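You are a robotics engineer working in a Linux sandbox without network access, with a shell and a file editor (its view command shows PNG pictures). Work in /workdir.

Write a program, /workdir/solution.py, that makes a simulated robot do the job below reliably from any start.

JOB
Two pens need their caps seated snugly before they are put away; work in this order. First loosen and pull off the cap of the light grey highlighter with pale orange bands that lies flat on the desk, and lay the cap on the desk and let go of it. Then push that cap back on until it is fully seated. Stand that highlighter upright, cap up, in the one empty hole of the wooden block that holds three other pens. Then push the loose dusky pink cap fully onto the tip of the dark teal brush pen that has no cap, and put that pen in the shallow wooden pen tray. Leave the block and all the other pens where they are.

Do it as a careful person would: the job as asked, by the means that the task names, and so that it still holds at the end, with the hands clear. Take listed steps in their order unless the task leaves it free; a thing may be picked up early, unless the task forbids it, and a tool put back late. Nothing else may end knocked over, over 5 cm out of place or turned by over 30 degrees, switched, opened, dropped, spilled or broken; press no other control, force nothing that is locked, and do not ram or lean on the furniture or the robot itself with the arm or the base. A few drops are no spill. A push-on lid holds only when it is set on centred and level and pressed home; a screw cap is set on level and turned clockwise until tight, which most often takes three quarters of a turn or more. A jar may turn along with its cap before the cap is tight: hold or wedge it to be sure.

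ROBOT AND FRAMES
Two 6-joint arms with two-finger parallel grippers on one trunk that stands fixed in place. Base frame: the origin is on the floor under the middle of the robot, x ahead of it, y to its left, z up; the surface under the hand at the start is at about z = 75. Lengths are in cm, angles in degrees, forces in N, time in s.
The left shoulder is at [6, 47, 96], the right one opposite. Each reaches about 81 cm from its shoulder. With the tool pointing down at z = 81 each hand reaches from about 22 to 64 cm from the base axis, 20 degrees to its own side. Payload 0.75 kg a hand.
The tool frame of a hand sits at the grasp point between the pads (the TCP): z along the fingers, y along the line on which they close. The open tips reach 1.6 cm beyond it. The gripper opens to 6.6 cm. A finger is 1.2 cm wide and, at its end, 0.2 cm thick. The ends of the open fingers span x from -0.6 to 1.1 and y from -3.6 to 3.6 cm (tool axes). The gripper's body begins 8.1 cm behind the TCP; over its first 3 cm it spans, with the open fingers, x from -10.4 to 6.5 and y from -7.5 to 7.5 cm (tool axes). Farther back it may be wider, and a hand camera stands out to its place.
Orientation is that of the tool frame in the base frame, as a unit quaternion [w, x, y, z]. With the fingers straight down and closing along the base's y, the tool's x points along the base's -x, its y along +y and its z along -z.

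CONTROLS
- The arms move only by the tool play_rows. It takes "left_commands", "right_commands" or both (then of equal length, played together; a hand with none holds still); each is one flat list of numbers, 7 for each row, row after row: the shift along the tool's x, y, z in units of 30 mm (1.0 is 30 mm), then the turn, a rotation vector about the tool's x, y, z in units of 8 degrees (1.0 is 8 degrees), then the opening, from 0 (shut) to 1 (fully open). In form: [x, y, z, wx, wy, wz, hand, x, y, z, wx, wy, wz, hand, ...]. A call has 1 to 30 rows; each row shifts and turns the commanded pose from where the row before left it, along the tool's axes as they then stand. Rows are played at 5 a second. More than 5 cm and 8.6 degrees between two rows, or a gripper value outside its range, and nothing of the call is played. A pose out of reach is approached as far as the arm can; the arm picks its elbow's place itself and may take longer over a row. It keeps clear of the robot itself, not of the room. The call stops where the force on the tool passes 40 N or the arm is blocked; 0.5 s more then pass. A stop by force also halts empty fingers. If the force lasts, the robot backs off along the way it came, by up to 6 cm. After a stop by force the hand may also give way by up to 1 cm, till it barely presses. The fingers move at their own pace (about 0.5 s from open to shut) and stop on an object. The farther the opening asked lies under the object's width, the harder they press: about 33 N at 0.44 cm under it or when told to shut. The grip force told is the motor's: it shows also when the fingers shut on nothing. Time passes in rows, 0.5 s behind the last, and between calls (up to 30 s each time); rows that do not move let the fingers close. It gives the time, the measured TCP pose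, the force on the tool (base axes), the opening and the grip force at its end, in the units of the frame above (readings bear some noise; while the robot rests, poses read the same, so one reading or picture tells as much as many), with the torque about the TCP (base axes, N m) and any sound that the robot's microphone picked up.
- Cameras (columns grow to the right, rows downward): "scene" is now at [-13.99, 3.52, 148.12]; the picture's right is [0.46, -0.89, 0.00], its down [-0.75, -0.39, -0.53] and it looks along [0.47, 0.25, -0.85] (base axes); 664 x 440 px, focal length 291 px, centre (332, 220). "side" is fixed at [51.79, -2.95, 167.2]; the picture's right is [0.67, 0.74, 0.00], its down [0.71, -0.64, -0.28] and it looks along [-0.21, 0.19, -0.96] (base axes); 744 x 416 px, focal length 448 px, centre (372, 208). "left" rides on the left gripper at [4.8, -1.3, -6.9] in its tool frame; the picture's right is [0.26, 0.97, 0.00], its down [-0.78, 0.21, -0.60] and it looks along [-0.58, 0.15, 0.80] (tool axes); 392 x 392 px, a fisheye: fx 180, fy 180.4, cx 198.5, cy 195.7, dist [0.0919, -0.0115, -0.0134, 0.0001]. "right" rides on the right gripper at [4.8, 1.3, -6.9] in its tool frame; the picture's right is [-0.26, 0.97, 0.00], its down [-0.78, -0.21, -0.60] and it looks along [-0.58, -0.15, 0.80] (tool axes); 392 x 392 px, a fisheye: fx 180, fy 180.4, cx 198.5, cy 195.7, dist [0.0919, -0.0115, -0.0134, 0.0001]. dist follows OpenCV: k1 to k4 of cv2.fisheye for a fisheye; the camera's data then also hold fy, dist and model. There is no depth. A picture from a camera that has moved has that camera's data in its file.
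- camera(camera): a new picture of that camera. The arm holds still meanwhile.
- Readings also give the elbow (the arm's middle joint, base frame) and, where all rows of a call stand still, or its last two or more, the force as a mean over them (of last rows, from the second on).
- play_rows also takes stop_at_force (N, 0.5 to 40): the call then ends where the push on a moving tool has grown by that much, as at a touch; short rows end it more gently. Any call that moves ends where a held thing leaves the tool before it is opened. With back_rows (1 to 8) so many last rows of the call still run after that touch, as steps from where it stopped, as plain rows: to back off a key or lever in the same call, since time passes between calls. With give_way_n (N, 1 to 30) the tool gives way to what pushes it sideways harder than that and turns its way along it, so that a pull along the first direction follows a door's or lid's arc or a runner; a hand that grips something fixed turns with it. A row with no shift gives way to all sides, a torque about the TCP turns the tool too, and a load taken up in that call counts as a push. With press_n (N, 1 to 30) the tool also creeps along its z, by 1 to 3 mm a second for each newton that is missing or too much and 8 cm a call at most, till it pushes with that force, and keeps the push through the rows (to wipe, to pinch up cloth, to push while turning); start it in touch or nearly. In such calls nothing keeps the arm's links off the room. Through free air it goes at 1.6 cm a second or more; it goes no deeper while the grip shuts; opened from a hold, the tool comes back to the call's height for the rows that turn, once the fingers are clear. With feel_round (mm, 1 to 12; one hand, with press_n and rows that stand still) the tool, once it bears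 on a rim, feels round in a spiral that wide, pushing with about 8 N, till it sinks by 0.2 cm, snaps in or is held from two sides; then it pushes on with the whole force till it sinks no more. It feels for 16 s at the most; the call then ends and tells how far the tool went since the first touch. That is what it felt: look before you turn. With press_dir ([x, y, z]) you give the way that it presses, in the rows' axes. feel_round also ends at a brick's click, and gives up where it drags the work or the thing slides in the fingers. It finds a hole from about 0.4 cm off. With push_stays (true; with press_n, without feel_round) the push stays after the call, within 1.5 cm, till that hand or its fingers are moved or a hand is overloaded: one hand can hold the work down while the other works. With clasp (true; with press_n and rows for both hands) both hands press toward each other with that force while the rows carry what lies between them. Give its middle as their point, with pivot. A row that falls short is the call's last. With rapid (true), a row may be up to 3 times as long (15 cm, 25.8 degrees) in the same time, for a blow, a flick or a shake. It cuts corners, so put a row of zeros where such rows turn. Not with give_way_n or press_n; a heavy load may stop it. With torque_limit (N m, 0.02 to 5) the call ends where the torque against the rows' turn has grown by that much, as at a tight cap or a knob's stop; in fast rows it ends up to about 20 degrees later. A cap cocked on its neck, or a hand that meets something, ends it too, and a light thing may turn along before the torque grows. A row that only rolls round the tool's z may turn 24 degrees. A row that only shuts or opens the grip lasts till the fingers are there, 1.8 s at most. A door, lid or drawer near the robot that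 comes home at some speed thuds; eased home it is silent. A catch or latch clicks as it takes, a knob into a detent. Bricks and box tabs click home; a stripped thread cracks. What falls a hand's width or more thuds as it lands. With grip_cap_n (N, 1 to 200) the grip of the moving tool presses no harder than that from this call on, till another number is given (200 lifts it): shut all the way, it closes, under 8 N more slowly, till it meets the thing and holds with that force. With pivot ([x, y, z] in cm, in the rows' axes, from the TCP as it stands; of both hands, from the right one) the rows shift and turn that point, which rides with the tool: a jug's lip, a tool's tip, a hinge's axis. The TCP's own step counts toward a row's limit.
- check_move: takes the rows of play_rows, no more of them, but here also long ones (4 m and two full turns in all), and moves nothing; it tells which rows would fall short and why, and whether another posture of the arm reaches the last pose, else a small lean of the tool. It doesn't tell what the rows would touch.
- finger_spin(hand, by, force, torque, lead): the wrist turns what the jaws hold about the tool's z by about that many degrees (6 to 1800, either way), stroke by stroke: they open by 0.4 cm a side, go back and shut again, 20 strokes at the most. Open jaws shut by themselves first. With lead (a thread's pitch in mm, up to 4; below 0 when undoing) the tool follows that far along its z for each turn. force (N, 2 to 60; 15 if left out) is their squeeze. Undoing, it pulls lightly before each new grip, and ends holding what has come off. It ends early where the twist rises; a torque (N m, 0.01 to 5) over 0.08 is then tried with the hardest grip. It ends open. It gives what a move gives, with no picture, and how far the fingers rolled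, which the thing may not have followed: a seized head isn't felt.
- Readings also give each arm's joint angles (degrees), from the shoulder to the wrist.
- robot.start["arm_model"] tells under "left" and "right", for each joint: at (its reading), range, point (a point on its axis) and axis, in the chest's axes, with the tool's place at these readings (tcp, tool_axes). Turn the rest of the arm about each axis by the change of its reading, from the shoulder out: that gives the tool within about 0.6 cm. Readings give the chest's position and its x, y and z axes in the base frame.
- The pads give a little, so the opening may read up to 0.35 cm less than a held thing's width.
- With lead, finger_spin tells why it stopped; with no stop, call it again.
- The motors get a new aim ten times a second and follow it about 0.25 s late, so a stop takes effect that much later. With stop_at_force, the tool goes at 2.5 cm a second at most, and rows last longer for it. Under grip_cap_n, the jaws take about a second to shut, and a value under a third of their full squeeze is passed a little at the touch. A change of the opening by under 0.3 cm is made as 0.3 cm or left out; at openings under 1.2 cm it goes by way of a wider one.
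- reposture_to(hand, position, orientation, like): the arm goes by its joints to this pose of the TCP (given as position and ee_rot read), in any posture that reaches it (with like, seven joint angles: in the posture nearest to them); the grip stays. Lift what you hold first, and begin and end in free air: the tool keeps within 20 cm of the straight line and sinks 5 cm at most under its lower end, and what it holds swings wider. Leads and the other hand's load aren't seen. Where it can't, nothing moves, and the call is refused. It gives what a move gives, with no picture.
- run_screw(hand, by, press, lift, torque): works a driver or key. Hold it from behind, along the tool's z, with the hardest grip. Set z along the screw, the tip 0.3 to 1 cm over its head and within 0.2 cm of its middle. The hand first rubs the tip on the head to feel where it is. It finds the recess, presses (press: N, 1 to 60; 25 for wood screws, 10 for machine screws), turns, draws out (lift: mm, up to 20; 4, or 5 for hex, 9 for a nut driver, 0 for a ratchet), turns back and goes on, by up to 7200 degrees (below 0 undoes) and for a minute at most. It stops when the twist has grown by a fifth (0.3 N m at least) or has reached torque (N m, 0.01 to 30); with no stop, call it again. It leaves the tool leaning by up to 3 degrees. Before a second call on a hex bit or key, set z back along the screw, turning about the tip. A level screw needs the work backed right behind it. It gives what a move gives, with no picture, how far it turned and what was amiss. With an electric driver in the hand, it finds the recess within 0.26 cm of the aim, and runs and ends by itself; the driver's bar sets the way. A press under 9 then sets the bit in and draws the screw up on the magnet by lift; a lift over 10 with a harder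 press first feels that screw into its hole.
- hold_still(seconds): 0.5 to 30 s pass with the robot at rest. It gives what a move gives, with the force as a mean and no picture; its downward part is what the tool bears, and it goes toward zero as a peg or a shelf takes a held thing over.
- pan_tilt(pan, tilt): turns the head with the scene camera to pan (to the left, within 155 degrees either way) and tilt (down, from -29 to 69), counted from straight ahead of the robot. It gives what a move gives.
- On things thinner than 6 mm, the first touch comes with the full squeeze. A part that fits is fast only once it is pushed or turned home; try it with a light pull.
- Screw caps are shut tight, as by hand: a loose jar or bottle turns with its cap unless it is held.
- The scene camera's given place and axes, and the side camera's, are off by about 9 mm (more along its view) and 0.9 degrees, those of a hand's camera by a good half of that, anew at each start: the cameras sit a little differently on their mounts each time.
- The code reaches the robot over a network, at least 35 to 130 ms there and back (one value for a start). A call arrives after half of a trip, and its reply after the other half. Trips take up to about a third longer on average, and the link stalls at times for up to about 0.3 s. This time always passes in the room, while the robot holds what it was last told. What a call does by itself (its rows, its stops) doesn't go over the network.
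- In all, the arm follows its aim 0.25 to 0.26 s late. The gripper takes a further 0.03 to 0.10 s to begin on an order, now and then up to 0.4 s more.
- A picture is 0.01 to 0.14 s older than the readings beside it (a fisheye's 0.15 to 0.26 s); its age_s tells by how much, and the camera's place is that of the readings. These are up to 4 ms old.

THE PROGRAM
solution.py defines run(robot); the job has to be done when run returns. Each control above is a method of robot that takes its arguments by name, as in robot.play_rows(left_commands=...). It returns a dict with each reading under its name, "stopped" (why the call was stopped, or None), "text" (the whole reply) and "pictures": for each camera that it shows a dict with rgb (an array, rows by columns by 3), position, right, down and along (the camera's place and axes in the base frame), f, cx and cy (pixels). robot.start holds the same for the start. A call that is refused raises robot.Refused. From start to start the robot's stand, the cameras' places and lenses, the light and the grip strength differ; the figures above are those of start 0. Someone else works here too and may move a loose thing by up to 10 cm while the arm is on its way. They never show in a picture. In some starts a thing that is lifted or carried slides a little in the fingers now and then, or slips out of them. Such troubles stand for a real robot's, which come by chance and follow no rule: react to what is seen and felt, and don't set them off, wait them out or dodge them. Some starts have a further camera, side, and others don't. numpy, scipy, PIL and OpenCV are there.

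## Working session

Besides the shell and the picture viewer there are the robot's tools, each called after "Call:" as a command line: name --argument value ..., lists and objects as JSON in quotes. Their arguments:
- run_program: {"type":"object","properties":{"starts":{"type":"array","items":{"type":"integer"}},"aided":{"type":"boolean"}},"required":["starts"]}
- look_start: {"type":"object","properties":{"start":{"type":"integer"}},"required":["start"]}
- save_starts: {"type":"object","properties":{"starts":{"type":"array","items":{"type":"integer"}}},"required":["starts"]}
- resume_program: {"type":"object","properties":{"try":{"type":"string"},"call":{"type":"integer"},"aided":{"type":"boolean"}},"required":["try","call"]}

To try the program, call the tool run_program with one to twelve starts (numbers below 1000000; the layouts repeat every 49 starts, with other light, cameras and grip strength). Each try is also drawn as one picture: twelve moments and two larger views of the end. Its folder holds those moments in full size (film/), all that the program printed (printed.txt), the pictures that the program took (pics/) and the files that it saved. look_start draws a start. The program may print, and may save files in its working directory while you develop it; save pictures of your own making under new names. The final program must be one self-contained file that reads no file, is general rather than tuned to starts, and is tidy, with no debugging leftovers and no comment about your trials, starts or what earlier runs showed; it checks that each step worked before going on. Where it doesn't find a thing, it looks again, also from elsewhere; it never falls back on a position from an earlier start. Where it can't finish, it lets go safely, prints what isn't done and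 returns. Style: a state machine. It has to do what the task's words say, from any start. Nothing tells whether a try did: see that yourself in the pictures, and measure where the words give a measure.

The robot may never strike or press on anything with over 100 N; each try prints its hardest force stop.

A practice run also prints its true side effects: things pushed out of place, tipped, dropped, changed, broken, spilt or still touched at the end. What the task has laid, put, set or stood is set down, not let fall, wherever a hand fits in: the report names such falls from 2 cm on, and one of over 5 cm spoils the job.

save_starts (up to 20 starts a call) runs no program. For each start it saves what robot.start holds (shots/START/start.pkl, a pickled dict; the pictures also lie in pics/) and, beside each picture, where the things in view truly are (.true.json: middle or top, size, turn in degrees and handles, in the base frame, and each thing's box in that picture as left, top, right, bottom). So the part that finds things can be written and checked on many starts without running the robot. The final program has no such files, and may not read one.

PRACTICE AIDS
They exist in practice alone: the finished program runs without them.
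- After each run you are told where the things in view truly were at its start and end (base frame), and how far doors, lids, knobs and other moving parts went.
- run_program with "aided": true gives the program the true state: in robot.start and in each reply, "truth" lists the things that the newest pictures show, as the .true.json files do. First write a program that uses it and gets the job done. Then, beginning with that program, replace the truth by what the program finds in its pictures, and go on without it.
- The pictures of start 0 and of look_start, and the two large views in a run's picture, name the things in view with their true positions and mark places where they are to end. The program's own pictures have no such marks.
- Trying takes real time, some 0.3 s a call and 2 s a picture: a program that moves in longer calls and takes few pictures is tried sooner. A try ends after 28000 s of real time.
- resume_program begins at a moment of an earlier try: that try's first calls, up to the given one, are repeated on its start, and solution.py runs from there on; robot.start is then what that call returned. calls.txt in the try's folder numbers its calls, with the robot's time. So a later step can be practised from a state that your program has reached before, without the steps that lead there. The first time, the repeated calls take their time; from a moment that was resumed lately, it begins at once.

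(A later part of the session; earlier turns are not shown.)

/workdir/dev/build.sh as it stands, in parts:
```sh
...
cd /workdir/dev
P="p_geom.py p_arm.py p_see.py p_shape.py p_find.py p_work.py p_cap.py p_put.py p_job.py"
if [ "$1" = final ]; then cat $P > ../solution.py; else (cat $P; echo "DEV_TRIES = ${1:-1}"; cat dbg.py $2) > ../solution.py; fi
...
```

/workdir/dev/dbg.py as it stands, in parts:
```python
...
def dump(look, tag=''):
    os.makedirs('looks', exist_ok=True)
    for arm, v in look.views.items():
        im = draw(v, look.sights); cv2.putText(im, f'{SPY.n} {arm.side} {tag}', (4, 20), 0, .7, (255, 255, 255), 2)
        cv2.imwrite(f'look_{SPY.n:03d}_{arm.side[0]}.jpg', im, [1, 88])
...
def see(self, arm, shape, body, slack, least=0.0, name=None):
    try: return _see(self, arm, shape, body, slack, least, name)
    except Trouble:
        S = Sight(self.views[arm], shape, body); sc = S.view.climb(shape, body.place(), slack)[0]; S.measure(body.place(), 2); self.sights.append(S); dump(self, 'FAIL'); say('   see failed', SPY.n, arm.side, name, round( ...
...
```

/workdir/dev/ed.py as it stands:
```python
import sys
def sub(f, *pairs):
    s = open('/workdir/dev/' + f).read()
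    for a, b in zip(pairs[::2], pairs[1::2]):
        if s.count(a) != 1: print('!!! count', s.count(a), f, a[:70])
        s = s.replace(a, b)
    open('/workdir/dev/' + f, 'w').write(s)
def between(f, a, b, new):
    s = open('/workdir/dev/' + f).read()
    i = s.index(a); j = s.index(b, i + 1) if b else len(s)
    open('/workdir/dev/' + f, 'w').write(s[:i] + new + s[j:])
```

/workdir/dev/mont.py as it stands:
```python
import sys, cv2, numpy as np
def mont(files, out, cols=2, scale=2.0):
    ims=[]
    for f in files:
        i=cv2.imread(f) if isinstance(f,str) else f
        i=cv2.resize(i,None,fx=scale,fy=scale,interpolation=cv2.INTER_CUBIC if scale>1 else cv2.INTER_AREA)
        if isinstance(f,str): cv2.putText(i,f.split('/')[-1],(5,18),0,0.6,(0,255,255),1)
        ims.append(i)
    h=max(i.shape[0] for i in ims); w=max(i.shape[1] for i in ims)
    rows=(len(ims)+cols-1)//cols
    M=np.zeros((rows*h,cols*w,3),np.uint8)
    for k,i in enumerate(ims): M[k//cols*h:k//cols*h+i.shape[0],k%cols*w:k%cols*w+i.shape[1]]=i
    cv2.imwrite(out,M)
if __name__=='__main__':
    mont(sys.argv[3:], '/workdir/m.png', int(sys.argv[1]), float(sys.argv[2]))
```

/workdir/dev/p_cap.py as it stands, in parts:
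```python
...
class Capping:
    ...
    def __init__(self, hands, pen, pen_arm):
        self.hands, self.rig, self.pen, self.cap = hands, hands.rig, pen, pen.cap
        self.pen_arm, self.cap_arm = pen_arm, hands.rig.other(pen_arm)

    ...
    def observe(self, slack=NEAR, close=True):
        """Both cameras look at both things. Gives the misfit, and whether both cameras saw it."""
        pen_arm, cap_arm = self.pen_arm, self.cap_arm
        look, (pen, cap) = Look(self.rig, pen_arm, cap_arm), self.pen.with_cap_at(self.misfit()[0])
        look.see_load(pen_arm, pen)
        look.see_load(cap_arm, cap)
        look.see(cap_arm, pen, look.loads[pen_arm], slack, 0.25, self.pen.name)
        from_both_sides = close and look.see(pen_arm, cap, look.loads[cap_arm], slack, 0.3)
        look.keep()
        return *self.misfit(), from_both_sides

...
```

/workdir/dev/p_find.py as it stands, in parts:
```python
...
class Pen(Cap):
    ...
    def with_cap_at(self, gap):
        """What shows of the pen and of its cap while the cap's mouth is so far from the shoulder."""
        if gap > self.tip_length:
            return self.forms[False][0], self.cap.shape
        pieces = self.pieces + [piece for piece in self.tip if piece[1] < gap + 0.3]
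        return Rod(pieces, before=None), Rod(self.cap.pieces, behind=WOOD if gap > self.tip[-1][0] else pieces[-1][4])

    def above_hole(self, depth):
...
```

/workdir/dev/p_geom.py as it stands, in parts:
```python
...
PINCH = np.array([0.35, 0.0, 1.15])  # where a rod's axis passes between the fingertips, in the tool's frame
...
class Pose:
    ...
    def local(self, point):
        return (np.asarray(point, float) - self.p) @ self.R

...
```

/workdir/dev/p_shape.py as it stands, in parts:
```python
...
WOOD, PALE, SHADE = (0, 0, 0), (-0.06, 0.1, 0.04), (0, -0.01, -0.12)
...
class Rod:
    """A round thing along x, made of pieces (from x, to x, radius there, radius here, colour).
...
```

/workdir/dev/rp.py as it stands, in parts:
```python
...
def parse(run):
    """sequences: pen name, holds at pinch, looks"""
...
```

```bash
cd /workdir/dev; sed -n 46,127p p_shape.py
```

```text
        return (np.hstack([pose.point(points) for pose, points, _ in found]).astype(np.float32),
                np.hstack([tangents @ pose.R.T for pose, _, tangents in found]).astype(np.float32))


class Rod:
    """A round thing along x, made of pieces (from x, to x, radius there, radius here, colour).

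    A pen has its origin at its shoulder and a cap at its mouth, so that both have one pose when the cap is seated.
    behind and before are the colours beyond its two ends, None for an end that does not show.
    """

    def __init__(self, pieces, behind=WOOD, before=WOOD):
        self.pieces, self.back, self.front = pieces, pieces[0][0], pieces[-1][1]
        self.centre, self.radius = EX * (self.back + self.front) / 2, max(piece[2] for piece in pieces)
        rows = []  # x, radius, angle from the eye, slope, facing (0 side, 1 ring, 2 end), contrast, depth, weight
        for k, (start, end, first, last, colour) in enumerate(pieces):
            count = max(round((end - start) / (0.35 if end > -4 else 0.6)), 1)
            for share in (np.arange(count) + 0.5) / count:
                radius = first + share * (last - first)
                rows += [(start + share * (end - start), radius, side * 90, (last - first) / (end - start), 0,
                          colour, min(0.6 * radius, 0.25), 1.0) for side in (1, -1)]
            beyond = pieces[k + 1][4] if k + 1 < len(pieces) else before or colour
            depth = min(0.25, 0.45 * min(piece[1] - piece[0] for piece in pieces[k:k + 2]))
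            rows += [(end, last, turn, 0, 2 if beyond is WOOD else 1, np.subtract(colour, beyond), depth, 2.0)
                     for turn in (-25, 25)]
        rows += [(self.back, pieces[0][2], turn, 0, -2 if behind is WOOD else -1,
                  np.subtract(pieces[0][4], behind or pieces[0][4]), 0.25, 2.0) for turn in (-25, 25)]
        self.x, self.r, turn, self.slope, self.facing, self.contrast, self.depth, self.weight = (
            np.array(part, np.float32) for part in zip(*(row for row in rows if norm(row[5]) > 0.2)))
        self.turn = rad(turn)

    def edges(self, eyes):
        ring = self.facing != 0
        far = np.hypot(eyes[:, 1], eyes[:, 2])[:, None]
        end_on = (np.abs(self.facing) == 2) & ((eyes[:, :1] - self.x) * self.facing > 0)
        turn = np.where(ring, self.turn + np.pi * end_on, self.turn * (1 - np.minimum(self.r / far, 0.5) / 1.57))
        turn = (turn + np.arctan2(eyes[:, 2], eyes[:, 1])[:, None]).astype(np.float32)
        cos, sin, zero = np.cos(turn), np.sin(turn), np.zeros_like(turn)
        around = np.stack([zero, -sin, cos], -1) * (np.sign(self.facing) * (1 - 2 * end_on))[..., None]
        lengthwise = np.stack([zero + 1, self.slope * cos, self.slope * sin], -1) * -np.sign(self.turn)[:, None]
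        return (np.stack([self.x + zero, self.r * cos, self.r * sin], -1),
                np.where(ring[:, None], around, lengthwise).astype(np.float32))


FINGER_EDGE = np.array([(1.46, 1.56, -1.5), (0.83, 0.26, 1.6), (0.83, 0, 1.6), (-0.13, 0, 1.6), (-1.98, 0.51, -3.5)])
FINGER_HULL = np.vstack([FINGER_EDGE, [(1.46, 0.31, -1.5), (1.9, 0.7, -4.5), (2.0, 3.6, -3.2), (-3.5, 1.0, -8),
                                       (-3.5, 4.0, -8)]])


def fingertips(width):
    """The silhouette of both fingertips in the tool's frame."""
    edges = []
    for sign in (1, -1):
        corners = (FINGER_EDGE + [0, width / 2, 0]) * [1, sign, 1]
        edges += [(*corners[first:first + 2][::-sign], BLACK, 0.12) for first in (0, 2, 3)]
    return Outline(edges, 2.5)


MARKER_BARREL = [(-10.0, -9.4, 0.48, 0.54, GREY), (-9.4, -2.75, 0.54, 0.55, GREY), (-2.75, -2.13, 0.55, 0.55, ORANGE),
                 (-2.13, -1.81, 0.55, 0.55, GREY), (-1.81, -1.19, 0.55, 0.55, ORANGE), (-1.19, -0.87, 0.55, 0.55, GREY),
                 (-0.87, -0.25, 0.55, 0.55, ORANGE), (-0.25, 0.0, 0.55, 0.55, GREY)]
MARKER_TIP = [(0.0, 0.9, 0.44, 0.42, GREY), (0.9, 1.75, 0.42, 0.27, GREY), (1.75, 2.35, 0.18, 0.18, ORANGE)]
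MARKER_CAP = [(0.0, 2.75, 0.55, 0.55, SLATE), (2.75, 3.13, 0.55, 0.55, STEEL), (3.13, 3.6, 0.55, 0.53, SLATE)]
BRUSH_BARREL = [(-14.05, -8.0, 0.38, 0.5, TEAL), (-8.0, 0.0, 0.5, 0.5, TEAL)]
BRUSH_TIP = [(0.0, 1.3, 0.42, 0.42, TEAL), (1.3, 2.7, 0.42, 0.22, TEAL), (2.7, 3.85, 0.2, 0.05, NIB)]
BRUSH_CAP = [(0.0, 1.6, 0.64, 0.64, TEAL), (1.6, 4.8, 0.64, 0.64, PINK)]

BLOCK_HALF, HOLE_DEPTH, PENS_ABOVE = np.array([5.6, 2.3, 2.9]), 5.4, 8.2
HOLES = np.array([-3.9, -1.3, 1.3, 3.9])
TRAY_HALF, TRAY_FLOOR, TRAY_RIM = np.array([9.9, 12.0]), 0.5, 1.6


def block_shape(empty):
    """The block's top with one hole empty, and pens in the others. Its origin is the middle of the top."""
    pen = Rod([(0.4, PENS_ABOVE, 0.52, 0.55, DARK)])
    hole = Outline(rectangle(EX * empty, (0.7, 0.7), HOLLOW, 0.15), 1.5)
    return Group([(Outline(rectangle(np.zeros(3), BLOCK_HALF[:2], PALE, 0.25), 2.5), HERE, 1.0), (hole, HERE, 1.5)]
                 + [(pen, Pose(EX * x, turning(EX, UP)), 0.4) for x in HOLES if x != empty])


TRAY_SHAPE = Outline(rectangle(np.zeros(3), TRAY_HALF + 0.5, PALE, 0.15)
                     + rectangle(np.zeros(3), TRAY_HALF, SHADE, 0.15), 8.0)
```

```bash
cd /workdir/runs/027_start28; sed -n '/== recap/,/== stand/p' log.txt | sed -n '/meeting/,$p' | grep -E "move|MISFIT|true" | sed -E 's/ w [0-9.]+ bias.*true/ true/; s/ at \[.*//' | paste - - - - | cut -c1-230 | head -24; ls look_1[0-5]*
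```

```text
      r true [38.9, -22.0, 82.9] y-3.0 t90	      l true [35.3, -12.5, 84.4] y179.0 t88	  MISFIT [3.67 3.11 2.47 0.  ] true gap 4.64	   move 94 r err [-0.02  0.11  0.05] 0.3deg
      r true [35.6, -21.3, 83.6] y-5.0 t90	      l true [35.3, -12.5, 84.4] y178.0 t88	  MISFIT [3.39 1.12 1.07 1.  ] true gap 3.22	   move 98 r err [-0.   -0.02 -0.06] 0.1deg
      r true [34.8, -20.9, 84.0] y-4.0 t90	      l true [35.3, -12.5, 84.4] y178.0 t88	  MISFIT [3.12 0.02 0.46 1.  ] true gap 2.8	   move 101 r err [-0.02 -0.08  0.02] 0.2deg
      r true [34.8, -20.0, 84.1] y-4.0 t90	      l true [35.3, -12.5, 84.4] y178.0 t88	  MISFIT [2.24 0.12 0.16 1.  ] true gap 1.9	   move 104 r err [0.05 0.01 0.02] 0.3deg
      r true [34.8, -20.0, 84.2] y-4.0 t89	      l true [35.3, -12.5, 84.5] y178.0 t88	  MISFIT [2.12 0.05 0.36 1.  ] true gap 1.9	   move 109 r err [ 0.55 -0.78 -0.14] 1.0deg
      r true [35.3, -19.5, 84.1] y-5.0 t90	      l true [35.8, -12.1, 84.4] y179.0 t88	  MISFIT [2.01 0.07 1.93 1.  ] true gap 1.8	   move 112 r err [-0.08  0.03 -0.  ] 0.2deg
      r true [35.4, -20.0, 84.1] y-2.0 t89	      l true [35.5, -12.3, 84.4] y178.0 t88	  MISFIT [2.29 0.25 1.28 1.  ] true gap 2.08	   move 117 r err [-0.1  -0.05 -0.05] 0.3deg
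      r true [35.0, -20.5, 84.1] y-4.0 t90	      l true [35.4, -12.4, 84.5] y178.0 t88	  MISFIT [2.74 0.05 1.11 1.  ] true gap 2.49	   move 122 r err [-0.1  -0.04 -0.14] 0.4deg
      r true [34.8, -20.0, 84.1] y-5.0 t90	      l true [35.3, -12.5, 84.5] y178.0 t88	  MISFIT [2.19 0.16 1.56 1.  ] true gap 1.9	   move 125 r err [-0.    0.   -0.05] 0.2deg
      r true [34.9, -19.9, 84.1] y-3.0 t89	      l true [35.3, -12.5, 84.5] y178.0 t88	  MISFIT [2.14 0.11 0.53 1.  ] true gap 1.8	   move 130 r err [ 0.48 -0.82 -0.17] 0.9deg
      r true [35.4, -19.6, 84.1] y-3.0 t90	      l true [35.8, -12.2, 84.5] y178.0 t87	  MISFIT [2.04 0.15 0.77 1.  ] true gap 1.8	   move 135 r err [-0.07  0.05 -0.01] 0.2deg
      r true [35.4, -20.0, 84.1] y-2.0 t89	      l true [35.5, -12.3, 84.5] y178.0 t87	  MISFIT [2.25 0.11 2.   1.  ] true gap 2.09	   move 140 r err [-0.06 -0.05 -0.09] 0.3deg
      r true [35.0, -20.0, 84.1] y-4.0 t90	      l true [35.4, -12.4, 84.5] y178.0 t87	  MISFIT [2.23 0.18 0.87 1.  ] true gap 2.0	   move 143 r err [0.06 0.03 0.04] 0.3deg
      r true [35.0, -19.8, 84.3] y-4.0 t89	      l true [35.4, -12.4, 84.6] y178.0 t87	  MISFIT [2.12 0.14 1.68 1.  ] true gap 1.79	   move 148 r err [-0.02 -0.06  0.1 ] 0.3deg
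      r true [35.0, -19.9, 84.3] y-1.0 t89	      l true [35.4, -12.5, 84.6] y178.0 t87	  MISFIT [2.19 0.04 1.16 1.  ] true gap 1.79	   move 152 r err [ 0.01  0.02 -0.01] 0.2deg
      r true [35.0, -18.6, 84.3] y-3.0 t89	      l true [35.3, -12.5, 84.6] y178.0 t87	  MISFIT [0.73 0.09 1.9  1.  ] true gap 0.49	   move 157 r err [ 0.11 -0.14 -0.04] 0.4deg
      r true [34.9, -18.2, 84.3] y-5.0 t88	      l true [35.4, -12.4, 84.6] y178.0 t87	  MISFIT [0.23 0.05 3.68 1.  ] true gap 0.2	      r true [34.9, -18.2, 84.3] y-4.0 t88
      l true [35.4, -12.6, 84.6] y177.0 t87	  MISFIT [0.11 0.02 5.29 1.  ] true gap 0.01	   move 169 l err [ 0.14  0.17 -0.15] 0.3deg	
look_100_l.jpg
look_100_r.jpg
look_103_l.jpg
look_103_r.jpg
look_106_l.jpg
look_106_r.jpg
look_111_l.jpg
look_111_r.jpg
look_114_l.jpg
look_114_r.jpg
look_119_l.jpg
look_119_r.jpg
look_124_l.jpg
look_124_r.jpg
look_127_l.jpg
look_127_r.jpg
look_132_l.jpg
look_132_r.jpg
look_137_l.jpg
look_137_r.jpg
look_142_l.jpg
look_142_r.jpg
look_145_l.jpg
look_145_r.jpg
look_150_l.jpg
look_150_r.jpg
look_154_l.jpg
look_154_r.jpg
look_159_l.jpg
look_159_r.jpg
```

```bash
cd /workdir/runs/027_start28; python - <<'E'
import cv2,numpy as np
rows=[]
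for n in (106,127,150):
    r=[]
    for s in 'lr':
        im=cv2.imread(f'look_{n}_{s}.jpg'); r.append(cv2.resize(im[200:520,240:600],None,fx=1.5,fy=1.5,interpolation=cv2.INTER_CUBIC))
    rows.append(np.vstack(r))
cv2.imwrite('/workdir/m.png',np.hstack(rows))
E
```

```text
(no output)
```

View /workdir/m.png

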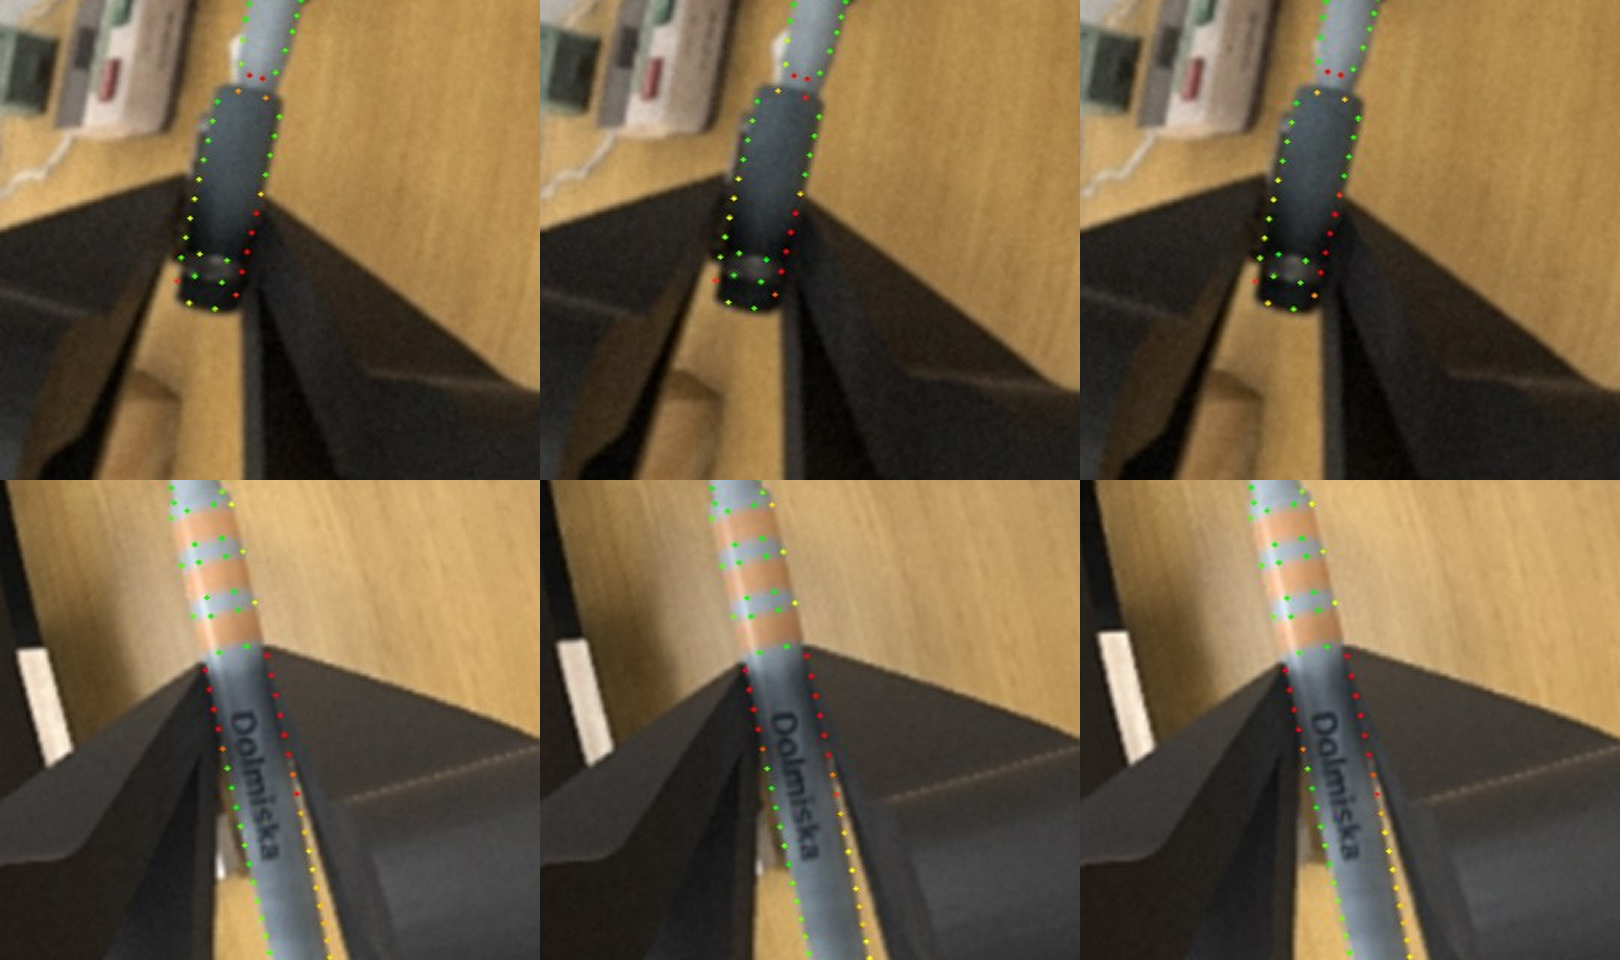

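```bash
cd /workdir/runs/027_start28; ls pics | sed -n '30,44p' | tr '\n' ' '; python - <<'E'
import cv2,numpy as np
r=[]
for n in (100,106,127,150,154):
    im=cv2.imread(f'look_{n}_r.jpg'); r.append(cv2.resize(im[20:260,300:420],None,fx=2.7,fy=2.7,interpolation=cv2.INTER_CUBIC))
cv2.imwrite('/workdir/m.png',np.hstack(r))
E
```

```text
049_left.png 054_right.json 054_right.png 055_left.json 055_left.png 058_right.json 058_right.png 059_left.json 059_left.png 071_right.json 071_right.png 072_left.json 072_left.png 092_left.json 092_left.png 
```

View /workdir/m.png

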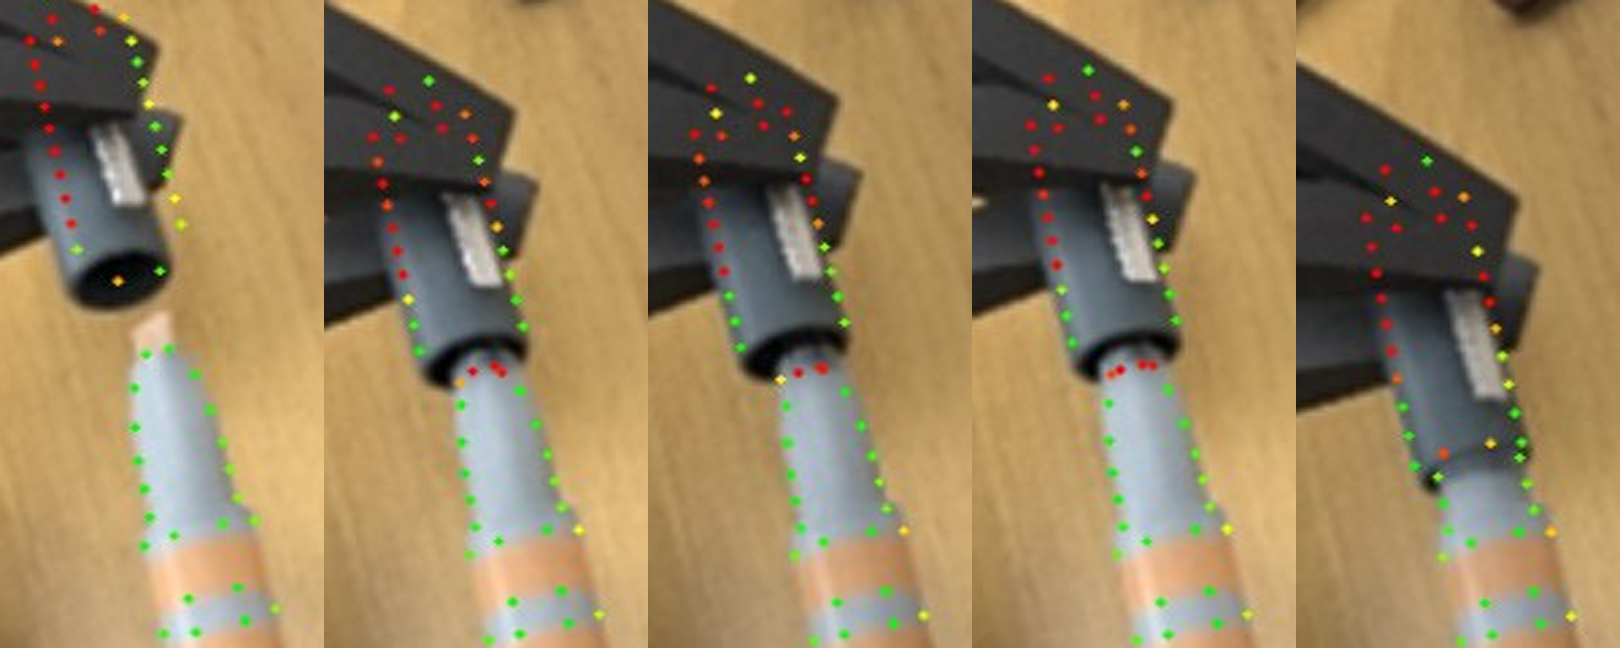

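```bash
cd /workdir/dev; cat rp.py; cat p_see.py
```

```text
from lib import *
import re
NUM=r'-?\d+\.?\d*'
def nums(s): return [float(x) for x in re.findall(NUM,s)]
class Fake:
    Refused=Exception
    def __init__(s): s.pics={}
    def camera(s,camera): return {'pictures':{camera:s.pics[camera]}}
def pictures(run):
    calls=[int(l.split()[0]) for l in open(f'{run}/calls.txt') if l.split()[-1]=='camera']
    fs=sorted((f for f in glob.glob(f'{run}/pics/*.png') if not os.path.basename(f).startswith('000')), key=lambda f:int(os.path.basename(f).split('_')[0]))
    return {n:f[:-4] for n,f in zip(calls,fs)}
def parse(run):
    """sequences: pen name, holds at pinch, looks"""
    L=open(run+'/log.txt').read().split('\n'); seqs=[]; first={}; pend=None; cur=None; state=None; i=0
    for i,l in enumerate(L):
        if l.startswith('=='): state=l.split()[1]; cur=None
        if l.startswith('  pinch'): pend=l.split(' hold')[0].split()[-2][0]
        m=re.match(r' +([lr]) w (\S+) bias.*hold at (\S+) y (\S+) deep (\S+) lean (\S+) yaw (\S+)',l)
        if m and pend==m[1]: first[pend]=[float(x) for x in m.groups()[2:]]; pend=None
        if l.startswith('  meeting') and state in ('recap','cap_brush'): cur=dict(run=run,state=state,first=dict(first),looks=[]); seqs.append(cur)
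        if 'heard: snap' in l: cur=None
        if l.startswith('  MISFIT') and cur is not None:
            n=int(L[i-3].split()[1]); arms={}
            for k in (i-2,i-1):
                m=re.match(r' +([lr]) w (\S+) bias.*true \[(.*)\] y(\S+) t(\S+)',L[k])
                if m: arms[m[1]]=dict(w=float(m[2]),c=nums(m[3]),t=float(m[5]))
            if len(arms)==2: cur['looks'].append(dict(n=n,arms=arms,gap=nums(l)[-1],old=nums(l)[:3]))
    return [s for s in seqs if s['looks']]
def mkhold(at,y,deep,lean,yaw,facing):
    h=hold_for(at,facing,lean); h=h.turned(rotation(h.R[:,2]*rad(yaw)*np.sign(np.cross(h.R[:,2],h.R[:,0])[1])),PINCH)
    return h.shifted(-h.R[:,1]*y-h.R[:,2]*deep)
_M={}
def job_for(run):
    r=Fake(); r.start=dict(start(0)); job=Job(r); P=pictures(run)
    for arm in job.rig.arms:
        arm.nominal=arm.mount
        if (run,arm.side) not in _M:
            n=min(n for n,f in P.items() if f.endswith(arm.side))
            calibrate(arm,[(filepic(f'{run}/pics/000_{arm.side}'),6.6),(filepic(P[n]),6.6)]); _M[run,arm.side]=arm.mount
        arm.mount=_M[run,arm.side]
    return job,r,P
def replay(seq):
    job,r,P=job_for(seq['run']); pen=job.desk.marker if seq['state']=='recap' else job.desk.brush; pen.capped=False
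    pa=job.right if pen is job.desk.marker else job.left; c=Capping(job.hands,pen,pa); out=[]
    for arm,th,f in ((pa,pen,1),(c.cap_arm,pen.cap,-1)):
        th.hold=mkhold(*seq['first'][arm.side[0]],f); th.first_hold=th.hold; arm.load=th
    for k,lk in enumerate(seq['looks']):
        for n in (lk['n']-1,lk['n']):
            side=P[n].split('_')[-1]; r.pics[side]=filepic(P[n]); arm=getattr(job,side); arm.pose=camera_pose(r.pics[side])*arm.nominal.inverse(); arm.width=lk['arms'][side[0]]['w']
        try: g,a,t,b=c.observe(*((FAR,False) if k==0 else ()))
        except Trouble as e: out.append(None); continue
        p,q=c.poses(); el=lambda p:np.degrees(np.arcsin(p.R[2,0]))
        A,B=lk['arms'][pa.side[0]],lk['arms'][c.cap_arm.side[0]]
        # height of the cap's mouth over the pen's axis, true and estimated
        ep,ec=rad(90-A['t']),rad(90-B['t']); tz=(B['c'][2]-np.sin(ec)*pen.cap.shape.centre[0])-(A['c'][2]+np.sin(ep)*(lk['gap']-pen.shape.centre[0]))
        out.append((g-lk['gap'],(el(q)-el(p))-(A['t']-B['t']),(q.p[2]-p.point(g*EX)[2])-tz,b,a,g))
    return out
def report(pattern='/workdir/runs/02[23]_*',verbose=True):
    from multiprocessing import Pool
    seqs=[s for run in sorted(glob.glob(pattern)) for s in parse(run)]
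    with Pool(min(os.cpu_count(),6)) as pool: R=pool.map(replay,seqs)
    for st in ('recap','cap_brush'):
        E=[]
        for s,o in zip(seqs,R):
            if s['state']!=st: continue
            if verbose: print(s['run'][-9:],st[:3],' '.join('--' if x is None else f'{x[1]:.0f}{"" if x[3] else "*"}' for x in o))
            E+=[np.r_[x[:3],1/len(o)] for x in o[2:] if x]
        E=np.array(E); w=E[:,3]; print(st,'gap,tilt,z mean',np.average(E[:,:3],0,w),'rms',np.sqrt(np.average(E[:,:3]**2,0,w)),'max',np.abs(E[:,:3]).max(0),'fails',sum(x is None for s,o in zip(seqs,R) if s['state']==st for x in o))
if __name__=='__main__': report()


# ---------------------------------------------------------------- seeing

def colour_features(rgb):
    """Logarithmic redness, blueness and brightness: their differences do not depend on the light."""
    r, g, b = np.moveaxis(np.log(np.asarray(rgb, np.float32) + 14), -1, 0)
    return np.stack([1.3 * (r - g), b - g, 0.13 * (r + g + b)], axis=-1)


def likeness(seen, expected):
    """From 0 to 1: whether a step in colour is of the expected kind and about as strong, or stronger."""
    size = (expected ** 2).sum(-1)
    along = (seen * expected).sum(-1) / size
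    aside = (seen ** 2).sum(-1) - along ** 2 * size
    strength = np.clip(along, 0, 1)
    return np.maximum(1.15 * strength * (2 - strength) - 0.15, 0) * np.exp(-aside / (0.02 + 0.3 * size * strength))


class Body:
    """A pose that is to be estimated, in its parent's frame, and how far it may be off (cm and degrees)."""

    def __init__(self, pose, slack=(0,) * 6, parent=None):
        self.prior, self.pose, self.parent = pose, pose, parent
        self.slack = np.maximum(np.r_[slack[:3], rad(slack[3:])], 1e-4)

    def place(self):
        return self.parent.place() * self.pose if self.parent else self.pose

    def line(self):
        return [self] + (self.parent.line() if self.parent else [])

    def offset(self):
        change = self.prior.inverse() * self.pose
        return np.r_[change.p, rotation_vector(change.R)]


class View:
    """One picture, with its lens and the body of its camera."""

    def __init__(self, picture, camera):
        self.camera, self.rgb = camera, picture["rgb"].astype(np.float32)
        self.focal = np.array([picture["f"], picture.get("fy", picture["f"])], np.float32)
        self.centre = np.array([picture["cx"], picture["cy"]], np.float32) - 0.5
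        self.fisheye = picture.get("dist") if picture.get("model") == "fisheye" else None
        self.features = colour_features(cv2.GaussianBlur(self.rgb, (0, 0), 0.6))
        rows, columns = self.rgb.shape[:2]
        self.clear = np.zeros((rows, columns), np.float32)
        self.clear[2:-2, 2:-2] = 1
        if self.fisheye is not None:
            self.clear *= np.hypot(*(np.mgrid[:rows, :columns] - self.centre[::-1, None, None])) < 0.53 * rows

    def project(self, points):
        """Pixels of points in the camera's frame."""
        flat, ahead = points[..., :2], points[..., 2:]
        if self.fisheye is None:
            return flat / np.maximum(ahead, 1e-3) * self.focal + self.centre
        off = np.sqrt((flat ** 2).sum(-1, keepdims=True)) + 1e-6
        angle = np.arctan2(off, ahead)
        square = np.minimum(angle * angle, 1.7)
        k1, k2, k3, k4 = self.fisheye
        bent = angle * (1 + square * (k1 + square * (k2 + square * (k3 + square * k4))))
        return flat * (bent / off) * self.focal + self.centre

    def pixels(self, points):
        return self.project(self.camera.place().local(points))

    @staticmethod
    def sample(image, pixels):
        """Values of an image at pixels that come as an array of three axes."""
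        return cv2.remap(image, pixels.astype(np.float32), None, cv2.INTER_LINEAR)

    def hide(self, points):
        """Leaves out what lies behind the hull of some points."""
        hull = cv2.convexHull(np.round(np.clip(self.pixels(points), -2000, 2000)).astype(np.int32))
        cv2.fillConvexPoly(self.clear, hull, 0)

    def trace(self, shape, places, turns):
        """A shape's edge points at many poses: in its own frame, as pixels, their outward normals, probe depths."""
        camera = self.camera.place()
        places, turns = camera.local(places).astype(np.float32), (camera.R.T @ turns).astype(np.float32)
        own, tangents = shape.edges(-np.einsum("ki,kij->kj", places, turns))
        points = own @ turns.transpose(0, 2, 1) + places[:, None]
        pixels = self.project(points)
        along = self.project(points + 0.05 * tangents @ turns.transpose(0, 2, 1)) - pixels
        along /= np.hypot(along[..., :1], along[..., 1:]) + 1e-6
        depths = shape.depth * self.focal[0] / np.linalg.norm(points, axis=-1)
        return own, pixels, along[..., ::-1] * np.float32([1, -1]), np.maximum(depths, 1.2 * shape.depth / 0.25)

    def agreement(self, shape, places, turns):
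        """For many poses, how well each edge point shows, and whether it is in sight."""
        _, pixels, normals, depths = self.trace(shape, places, turns)
        inner, outer = pixels - normals * depths[..., None], pixels + normals * np.maximum(depths, 1.8)[..., None]
        clear = self.sample(self.clear, inner) * self.sample(self.clear, outer)
        step = self.sample(self.features, inner) - self.sample(self.features, outer)
        return likeness(step, shape.contrast) * clear, clear

    def score(self, shape, places, turns):
        """For many poses, the share of a shape's outline that shows."""
        scores = []
        for k in range(0, len(places), 1000):
            good, clear = self.agreement(shape, places[k:k + 1000], turns[k:k + 1000])
            scores.append(good @ shape.weight / (0.75 * clear @ shape.weight + 0.25 * shape.weight.sum()))
        return np.concatenate(scores)

    def rate(self, shape, pose):
        return float(self.score(shape, pose.p[None], pose.R[None])[0])

    def climb(self, shape, pose, slack, pull=0.012, seeds=2000):
        """The best match of a shape about a pose that may be off by some slack (cm and degrees): score, pose."""
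        chance, slack = np.random.default_rng(0), Body(pose, slack).slack
        pivot = pose.point(shape.centre)

        def placed(offsets):
            turns = pose.R @ Rotation.from_rotvec(offsets[:, 3:]).as_matrix()
            return pivot + offsets[:, :3] @ pose.R.T - turns @ shape.centre, turns

        def rated(offsets):
            return self.score(shape, *placed(offsets)) - pull * ((offsets / slack) ** 2).sum(1)

        best = np.vstack([np.zeros(6), chance.normal(size=(seeds, 6)) * slack])
        best = best[np.argsort(-rated(best))[:seeds // 80 + 4]]
        stride = np.minimum(slack, [1.5, 0.4, 0.6, 0.05, 0.08, 0.08])
        for size in np.geomspace(1.0, 0.08, 12):
            shape_of = (len(best), 14, 6)
            tried = best[:, None] + chance.normal(size=shape_of) * chance.uniform(size=shape_of) * stride * size
            tried[:, 0] = best
            scores = rated(tried.reshape(-1, 6)).reshape(len(best), -1)
            best, scores = tried[np.arange(len(best)), scores.argmax(1)], scores.max(1)
        places, turns = placed(best[[scores.argmax()]])
        return self.rate(shape, Pose(places[0], turns[0])), Pose(places[0], turns[0])


class Sight:
    """A shape, as it shows in a view."""

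    def __init__(self, view, shape, body):
        self.view, self.shape, self.body = view, shape, body
        self.targets = self.normals = self.weights = None

    def outline(self, pose):
        own, *rest = (part[0] for part in self.view.trace(self.shape, pose.p[None], pose.R[None]))
        return pose.point(own), *rest

    def measure(self, pose, reach):
        """Finds the shape's edges within so many pixels of where they would be at a pose."""
        view, (_, pixels, normals, depths) = self.view, self.outline(pose)
        offsets = np.arange(-reach, reach + 0.1, 0.5)
        line = pixels + normals * offsets[:, None, None]
        span = normals * np.clip(depths, 1.2, 2.5)[:, None]
        step = view.sample(view.features, line - span) - view.sample(view.features, line + span)
        clear = view.sample(view.clear, line - span) * view.sample(view.clear, line + span)
        good = likeness(step, self.shape.contrast) * clear
        best = np.argmax(good * np.exp(-0.5 * (offsets[:, None] / reach) ** 2), axis=0)
        fine = offsets[best, None] + np.arange(-2.0, 2.1, 0.5)
        profile = view.sample(view.rgb, pixels[:, None] + normals[:, None] * fine[..., None])
        fall = (np.diff(profile, axis=1) * (profile[:, -1:] - profile[:, :1])).sum(-1)
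        fall = np.maximum(fall - 0.3 * fall.max(axis=1, keepdims=True), 0) + 1e-6
        found = (fall * (fine[:, 1:] - 0.25)).sum(1) / fall.sum(1)
        self.targets, self.normals = pixels + normals * found[:, None], normals
        self.weights = good[best, np.arange(len(best))] ** 2 * self.shape.weight

    def linearised(self, bodies):
        """How far the outline misses its edges, and how that changes as the bodies move."""
        points, pixels = self.outline(self.body.place())[:2]
        nudged = self.view.pixels(points + 0.01 * np.eye(3)[:, None]) - self.view.pixels(points)
        slope = (nudged * self.normals).sum(-1).T / 0.01
        rows = np.zeros((len(points), len(bodies), 6))
        for sign, line in ((1, self.body.line()), (-1, self.view.camera.line())):
            for link in line:
                place = link.place()
                rows[:, bodies.index(link)] += sign * np.hstack(
                    [slope @ place.R, np.cross(points - place.p, slope) @ place.R])
        return rows.reshape(len(points), -1), ((self.targets - pixels) * self.normals).sum(1), self.weights


def fit(sights):
    """Moves the bodies until the outlines lie on the edges that were found for them."""
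    bodies = list(dict.fromkeys(body for sight in sights for body in sight.body.line() + sight.view.camera.line()))
    stiffness = np.concatenate([body.slack for body in bodies]) ** -2.0
    for scales in ((50, 20, 6, 3, 2, 1.5), (2, 1), (1.5, 0.8), (1, 0.7)):
        for scale in scales:
            J, errors, weights = (np.concatenate(part) for part in zip(*(sight.linearised(bodies) for sight in sights)))
            weights = weights / (1 + (errors / scale) ** 2) ** 2
            offsets = np.concatenate([body.offset() for body in bodies])
            step = np.linalg.solve(J.T @ (J * weights[:, None]) + np.diag(stiffness),
                                   J.T @ (weights * errors) - stiffness * offsets)
            for body, change in zip(bodies, step.reshape(-1, 6)):
                body.pose = body.pose * Pose(change[:3], rotation(change[3:]))
        for sight in sights:
            sight.measure(sight.body.place(), 2.0)
```

```bash
cd /workdir/dev; export OMP_NUM_THREADS=1; nproc; cat > rp2.py <<'E'
import rp,sys
from rp import *
from multiprocessing import Pool
seqs=[s for run in sorted(glob.glob('/workdir/runs/02[2347]_*')) for s in parse(run)]
with Pool(min(os.cpu_count(),6)) as pool: R=pool.map(replay,seqs)
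pickle.dump((seqs,R),open(sys.argv[1],'wb'))
for st in ('recap','cap_brush'):
    E=[];S=[];B=[]
    for s,o in zip(seqs,R):
        if s['state']!=st: continue
        E+=[np.r_[x[:3],1/len(o)] for x in o[2:] if x]; B+=[x[3] for x in o[1:] if x]
        S+=[x[4] for x,l in zip(o,s['looks']) if x and l['gap']<(1.0 if st=='recap' else 1.4)]
    E=np.array(E); w=E[:,3]; print(st,len(E),'gap,tilt,z mean',np.average(E[:,:3],0,w),'rms',np.sqrt(np.average(E[:,:3]**2,0,w)),'max',np.abs(E[:,:3]).max(0),'seated aside rms',np.sqrt(np.mean(np.square(S))).round(3),len(S),'both',np.mean(B).round(2))
E
head -20 lib.py; time python rp2.py /tmp/base.pkl
```

```text
1
import sys, os, pickle, json, glob, time
for f in os.environ.get('PARTS', 'p_geom p_arm p_see p_shape p_find p_work p_cap p_put p_job').split():
    exec(compile(open(f'/workdir/dev/{f}.py').read(), f + '.py', 'exec'))
np.set_printoptions(precision=2, suppress=True, linewidth=200)
from mont import mont
def tool(rep, side):
    w, x, y, z = rep[side + '_ee_rot']; return Pose(rep[side + '_position'], Rotation.from_quat([x, y, z, w]).as_matrix())
def campose(p):
    return Pose(p['position'], Rotation.from_matrix(np.array([p['right'], p['down'], p['along']]).T).as_matrix())
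def shots(folder):
    """(n, side, picture, last readings, truth)"""
    st, log = pickle.load(open(f'/workdir/runs/{folder}/log.pkl', 'rb'))
    last = st; out = [(0, c, p, st, {t['name']: t for t in st.get('truth', [])}) for c, p in st['pictures'].items()]
    for n, name, kw, rep in log:
        if 'left_position' in rep: last = rep
        for c, p in rep.get('pictures', {}).items(): out.append((n, c, p, last, {t['name']: t for t in rep.get('truth', [])}))
    return out
def start(s): return pickle.load(open(f'/workdir/shots/{s}/start.pkl', 'rb'))
def overlay(view, items, Z=3, reach=2.5, crop=None, text=''):
    im = cv2.resize(np.ascontiguousarray(view.rgb[..., ::-1].astype(np.uint8)), None, fx=Z, fy=Z, interpolation=cv2.INTER_CUBIC)
recap 230 gap,tilt,z mean [ 0.04 -1.61  0.05] rms [0.66 2.81 0.41] max [ 4.27 12.05  2.21] seated aside rms 0.635 52 both 0.98
cap_brush 146 gap,tilt,z mean [-0.04 -0.53  0.01] rms [0.16 1.24 0.07] max [0.56 6.33 0.2 ] seated aside rms 0.065 36 both 1.0
real	1m46.929s
user	3m27.153s
sys	0m2.706s
```

```bash
cd /workdir/dev; export OMP_NUM_THREADS=1; mkdir -p bak2; cp p_*.py bak2/; python - <<'E'
from ed import *
sub('p_find.py','''        """What shows of the pen and of its cap while the cap's mouth is so far from the shoulder."""
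        if gap > self.tip_length:
            return self.forms[False][0], self.cap.shape
        pieces = self.pieces + [piece for piece in self.tip if piece[1] < gap + 0.3]
        return Rod(pieces, before=None), Rod(self.cap.pieces, behind=WOOD if gap > self.tip[-1][0] else pieces[-1][4])
''','''        """What shows of the pen, of its cap and of the cap's end before the fingers, with a gap at the shoulder."""
        pieces = self.pieces + [piece for piece in self.tip if piece[1] < gap + 0.3]
        behind, free = WOOD if gap > self.tip[-1][0] else pieces[-1][4], self.cap.hold.local(PINCH)[0] - 0.7
        mouth = [(piece[0], min(piece[1], free), *piece[2:]) for piece in self.cap.pieces if piece[0] < free - 0.2]
        return (Rod(pieces, before=WOOD if gap > self.tip_length else None), Rod(self.cap.pieces, behind),
                Rod(mouth, behind, None, 0.2))
''')
sub('p_shape.py','def __init__(self, pieces, behind=WOOD, before=WOOD):','def __init__(self, pieces, behind=WOOD, before=WOOD, spacing=0.35):','(0.35 if end > -4 else 0.6)','(spacing if end > -4 else 0.6)')
sub('p_cap.py','look, (pen, cap) = Look','look, (pen, cap, mouth) = Look','look.see(pen_arm, cap, look.loads[cap_arm], slack, 0.3)','look.see(pen_arm, mouth, look.loads[cap_arm], slack, 0.3)')
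E
cat > cmp.py <<'E'
import pickle,sys,numpy as np
np.set_printoptions(precision=3,suppress=True,linewidth=200)
for f in sys.argv[1:]:
  seqs,R=pickle.load(open(f,'rb'))
  for st in ('recap','cap_brush'):
    E=[];S=[];B=[];bad=[]
    for s,o in zip(seqs,R):
        if s['state']!=st: continue
        if any(x is None or abs(x[0])>1 for x in o[2:]): bad.append(s['run'][-11:]); continue
        E+=[np.r_[x[:3],1/len(o)] for x in o[2:] if x]; B+=[x[3] for x in o[1:] if x]
        S+=[x[4] for x,l in zip(o,s['looks']) if x and l['gap']<(1.0 if st=='recap' else 1.4)]
    E=np.array(E); w=E[:,3]; print(f,st,len(E),'mean',np.average(E[:,:3],0,w),'rms',np.sqrt(np.average(E[:,:3]**2,0,w)),'max',np.abs(E[:,:3]).max(0),'seated',np.sqrt(np.mean(np.square(S))).round(3),len(S),'both',np.mean(B).round(2),bad)
E
python rp2.py /tmp/v1.pkl >/dev/null; python cmp.py /tmp/base.pkl /tmp/v1.pkl
```

```text
/tmp/base.pkl recap 226 mean [ 0.154 -1.362 -0.018] rms [0.176 2.281 0.101] max [0.387 7.971 0.555] seated 0.093 50 both 1.0 ['027_start23']
/tmp/base.pkl cap_brush 146 mean [-0.042 -0.529  0.006] rms [0.159 1.237 0.066] max [0.555 6.334 0.202] seated 0.065 36 both 1.0 []
/tmp/v1.pkl recap 226 mean [ 0.149 -1.651 -0.019] rms [0.182 2.558 0.14 ] max [0.397 7.956 0.998] seated 0.085 50 both 1.0 ['027_start23']
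/tmp/v1.pkl cap_brush 146 mean [-0.035 -0.784  0.007] rms [0.153 1.283 0.064] max [0.496 5.932 0.181] seated 0.065 36 both 1.0 []
```

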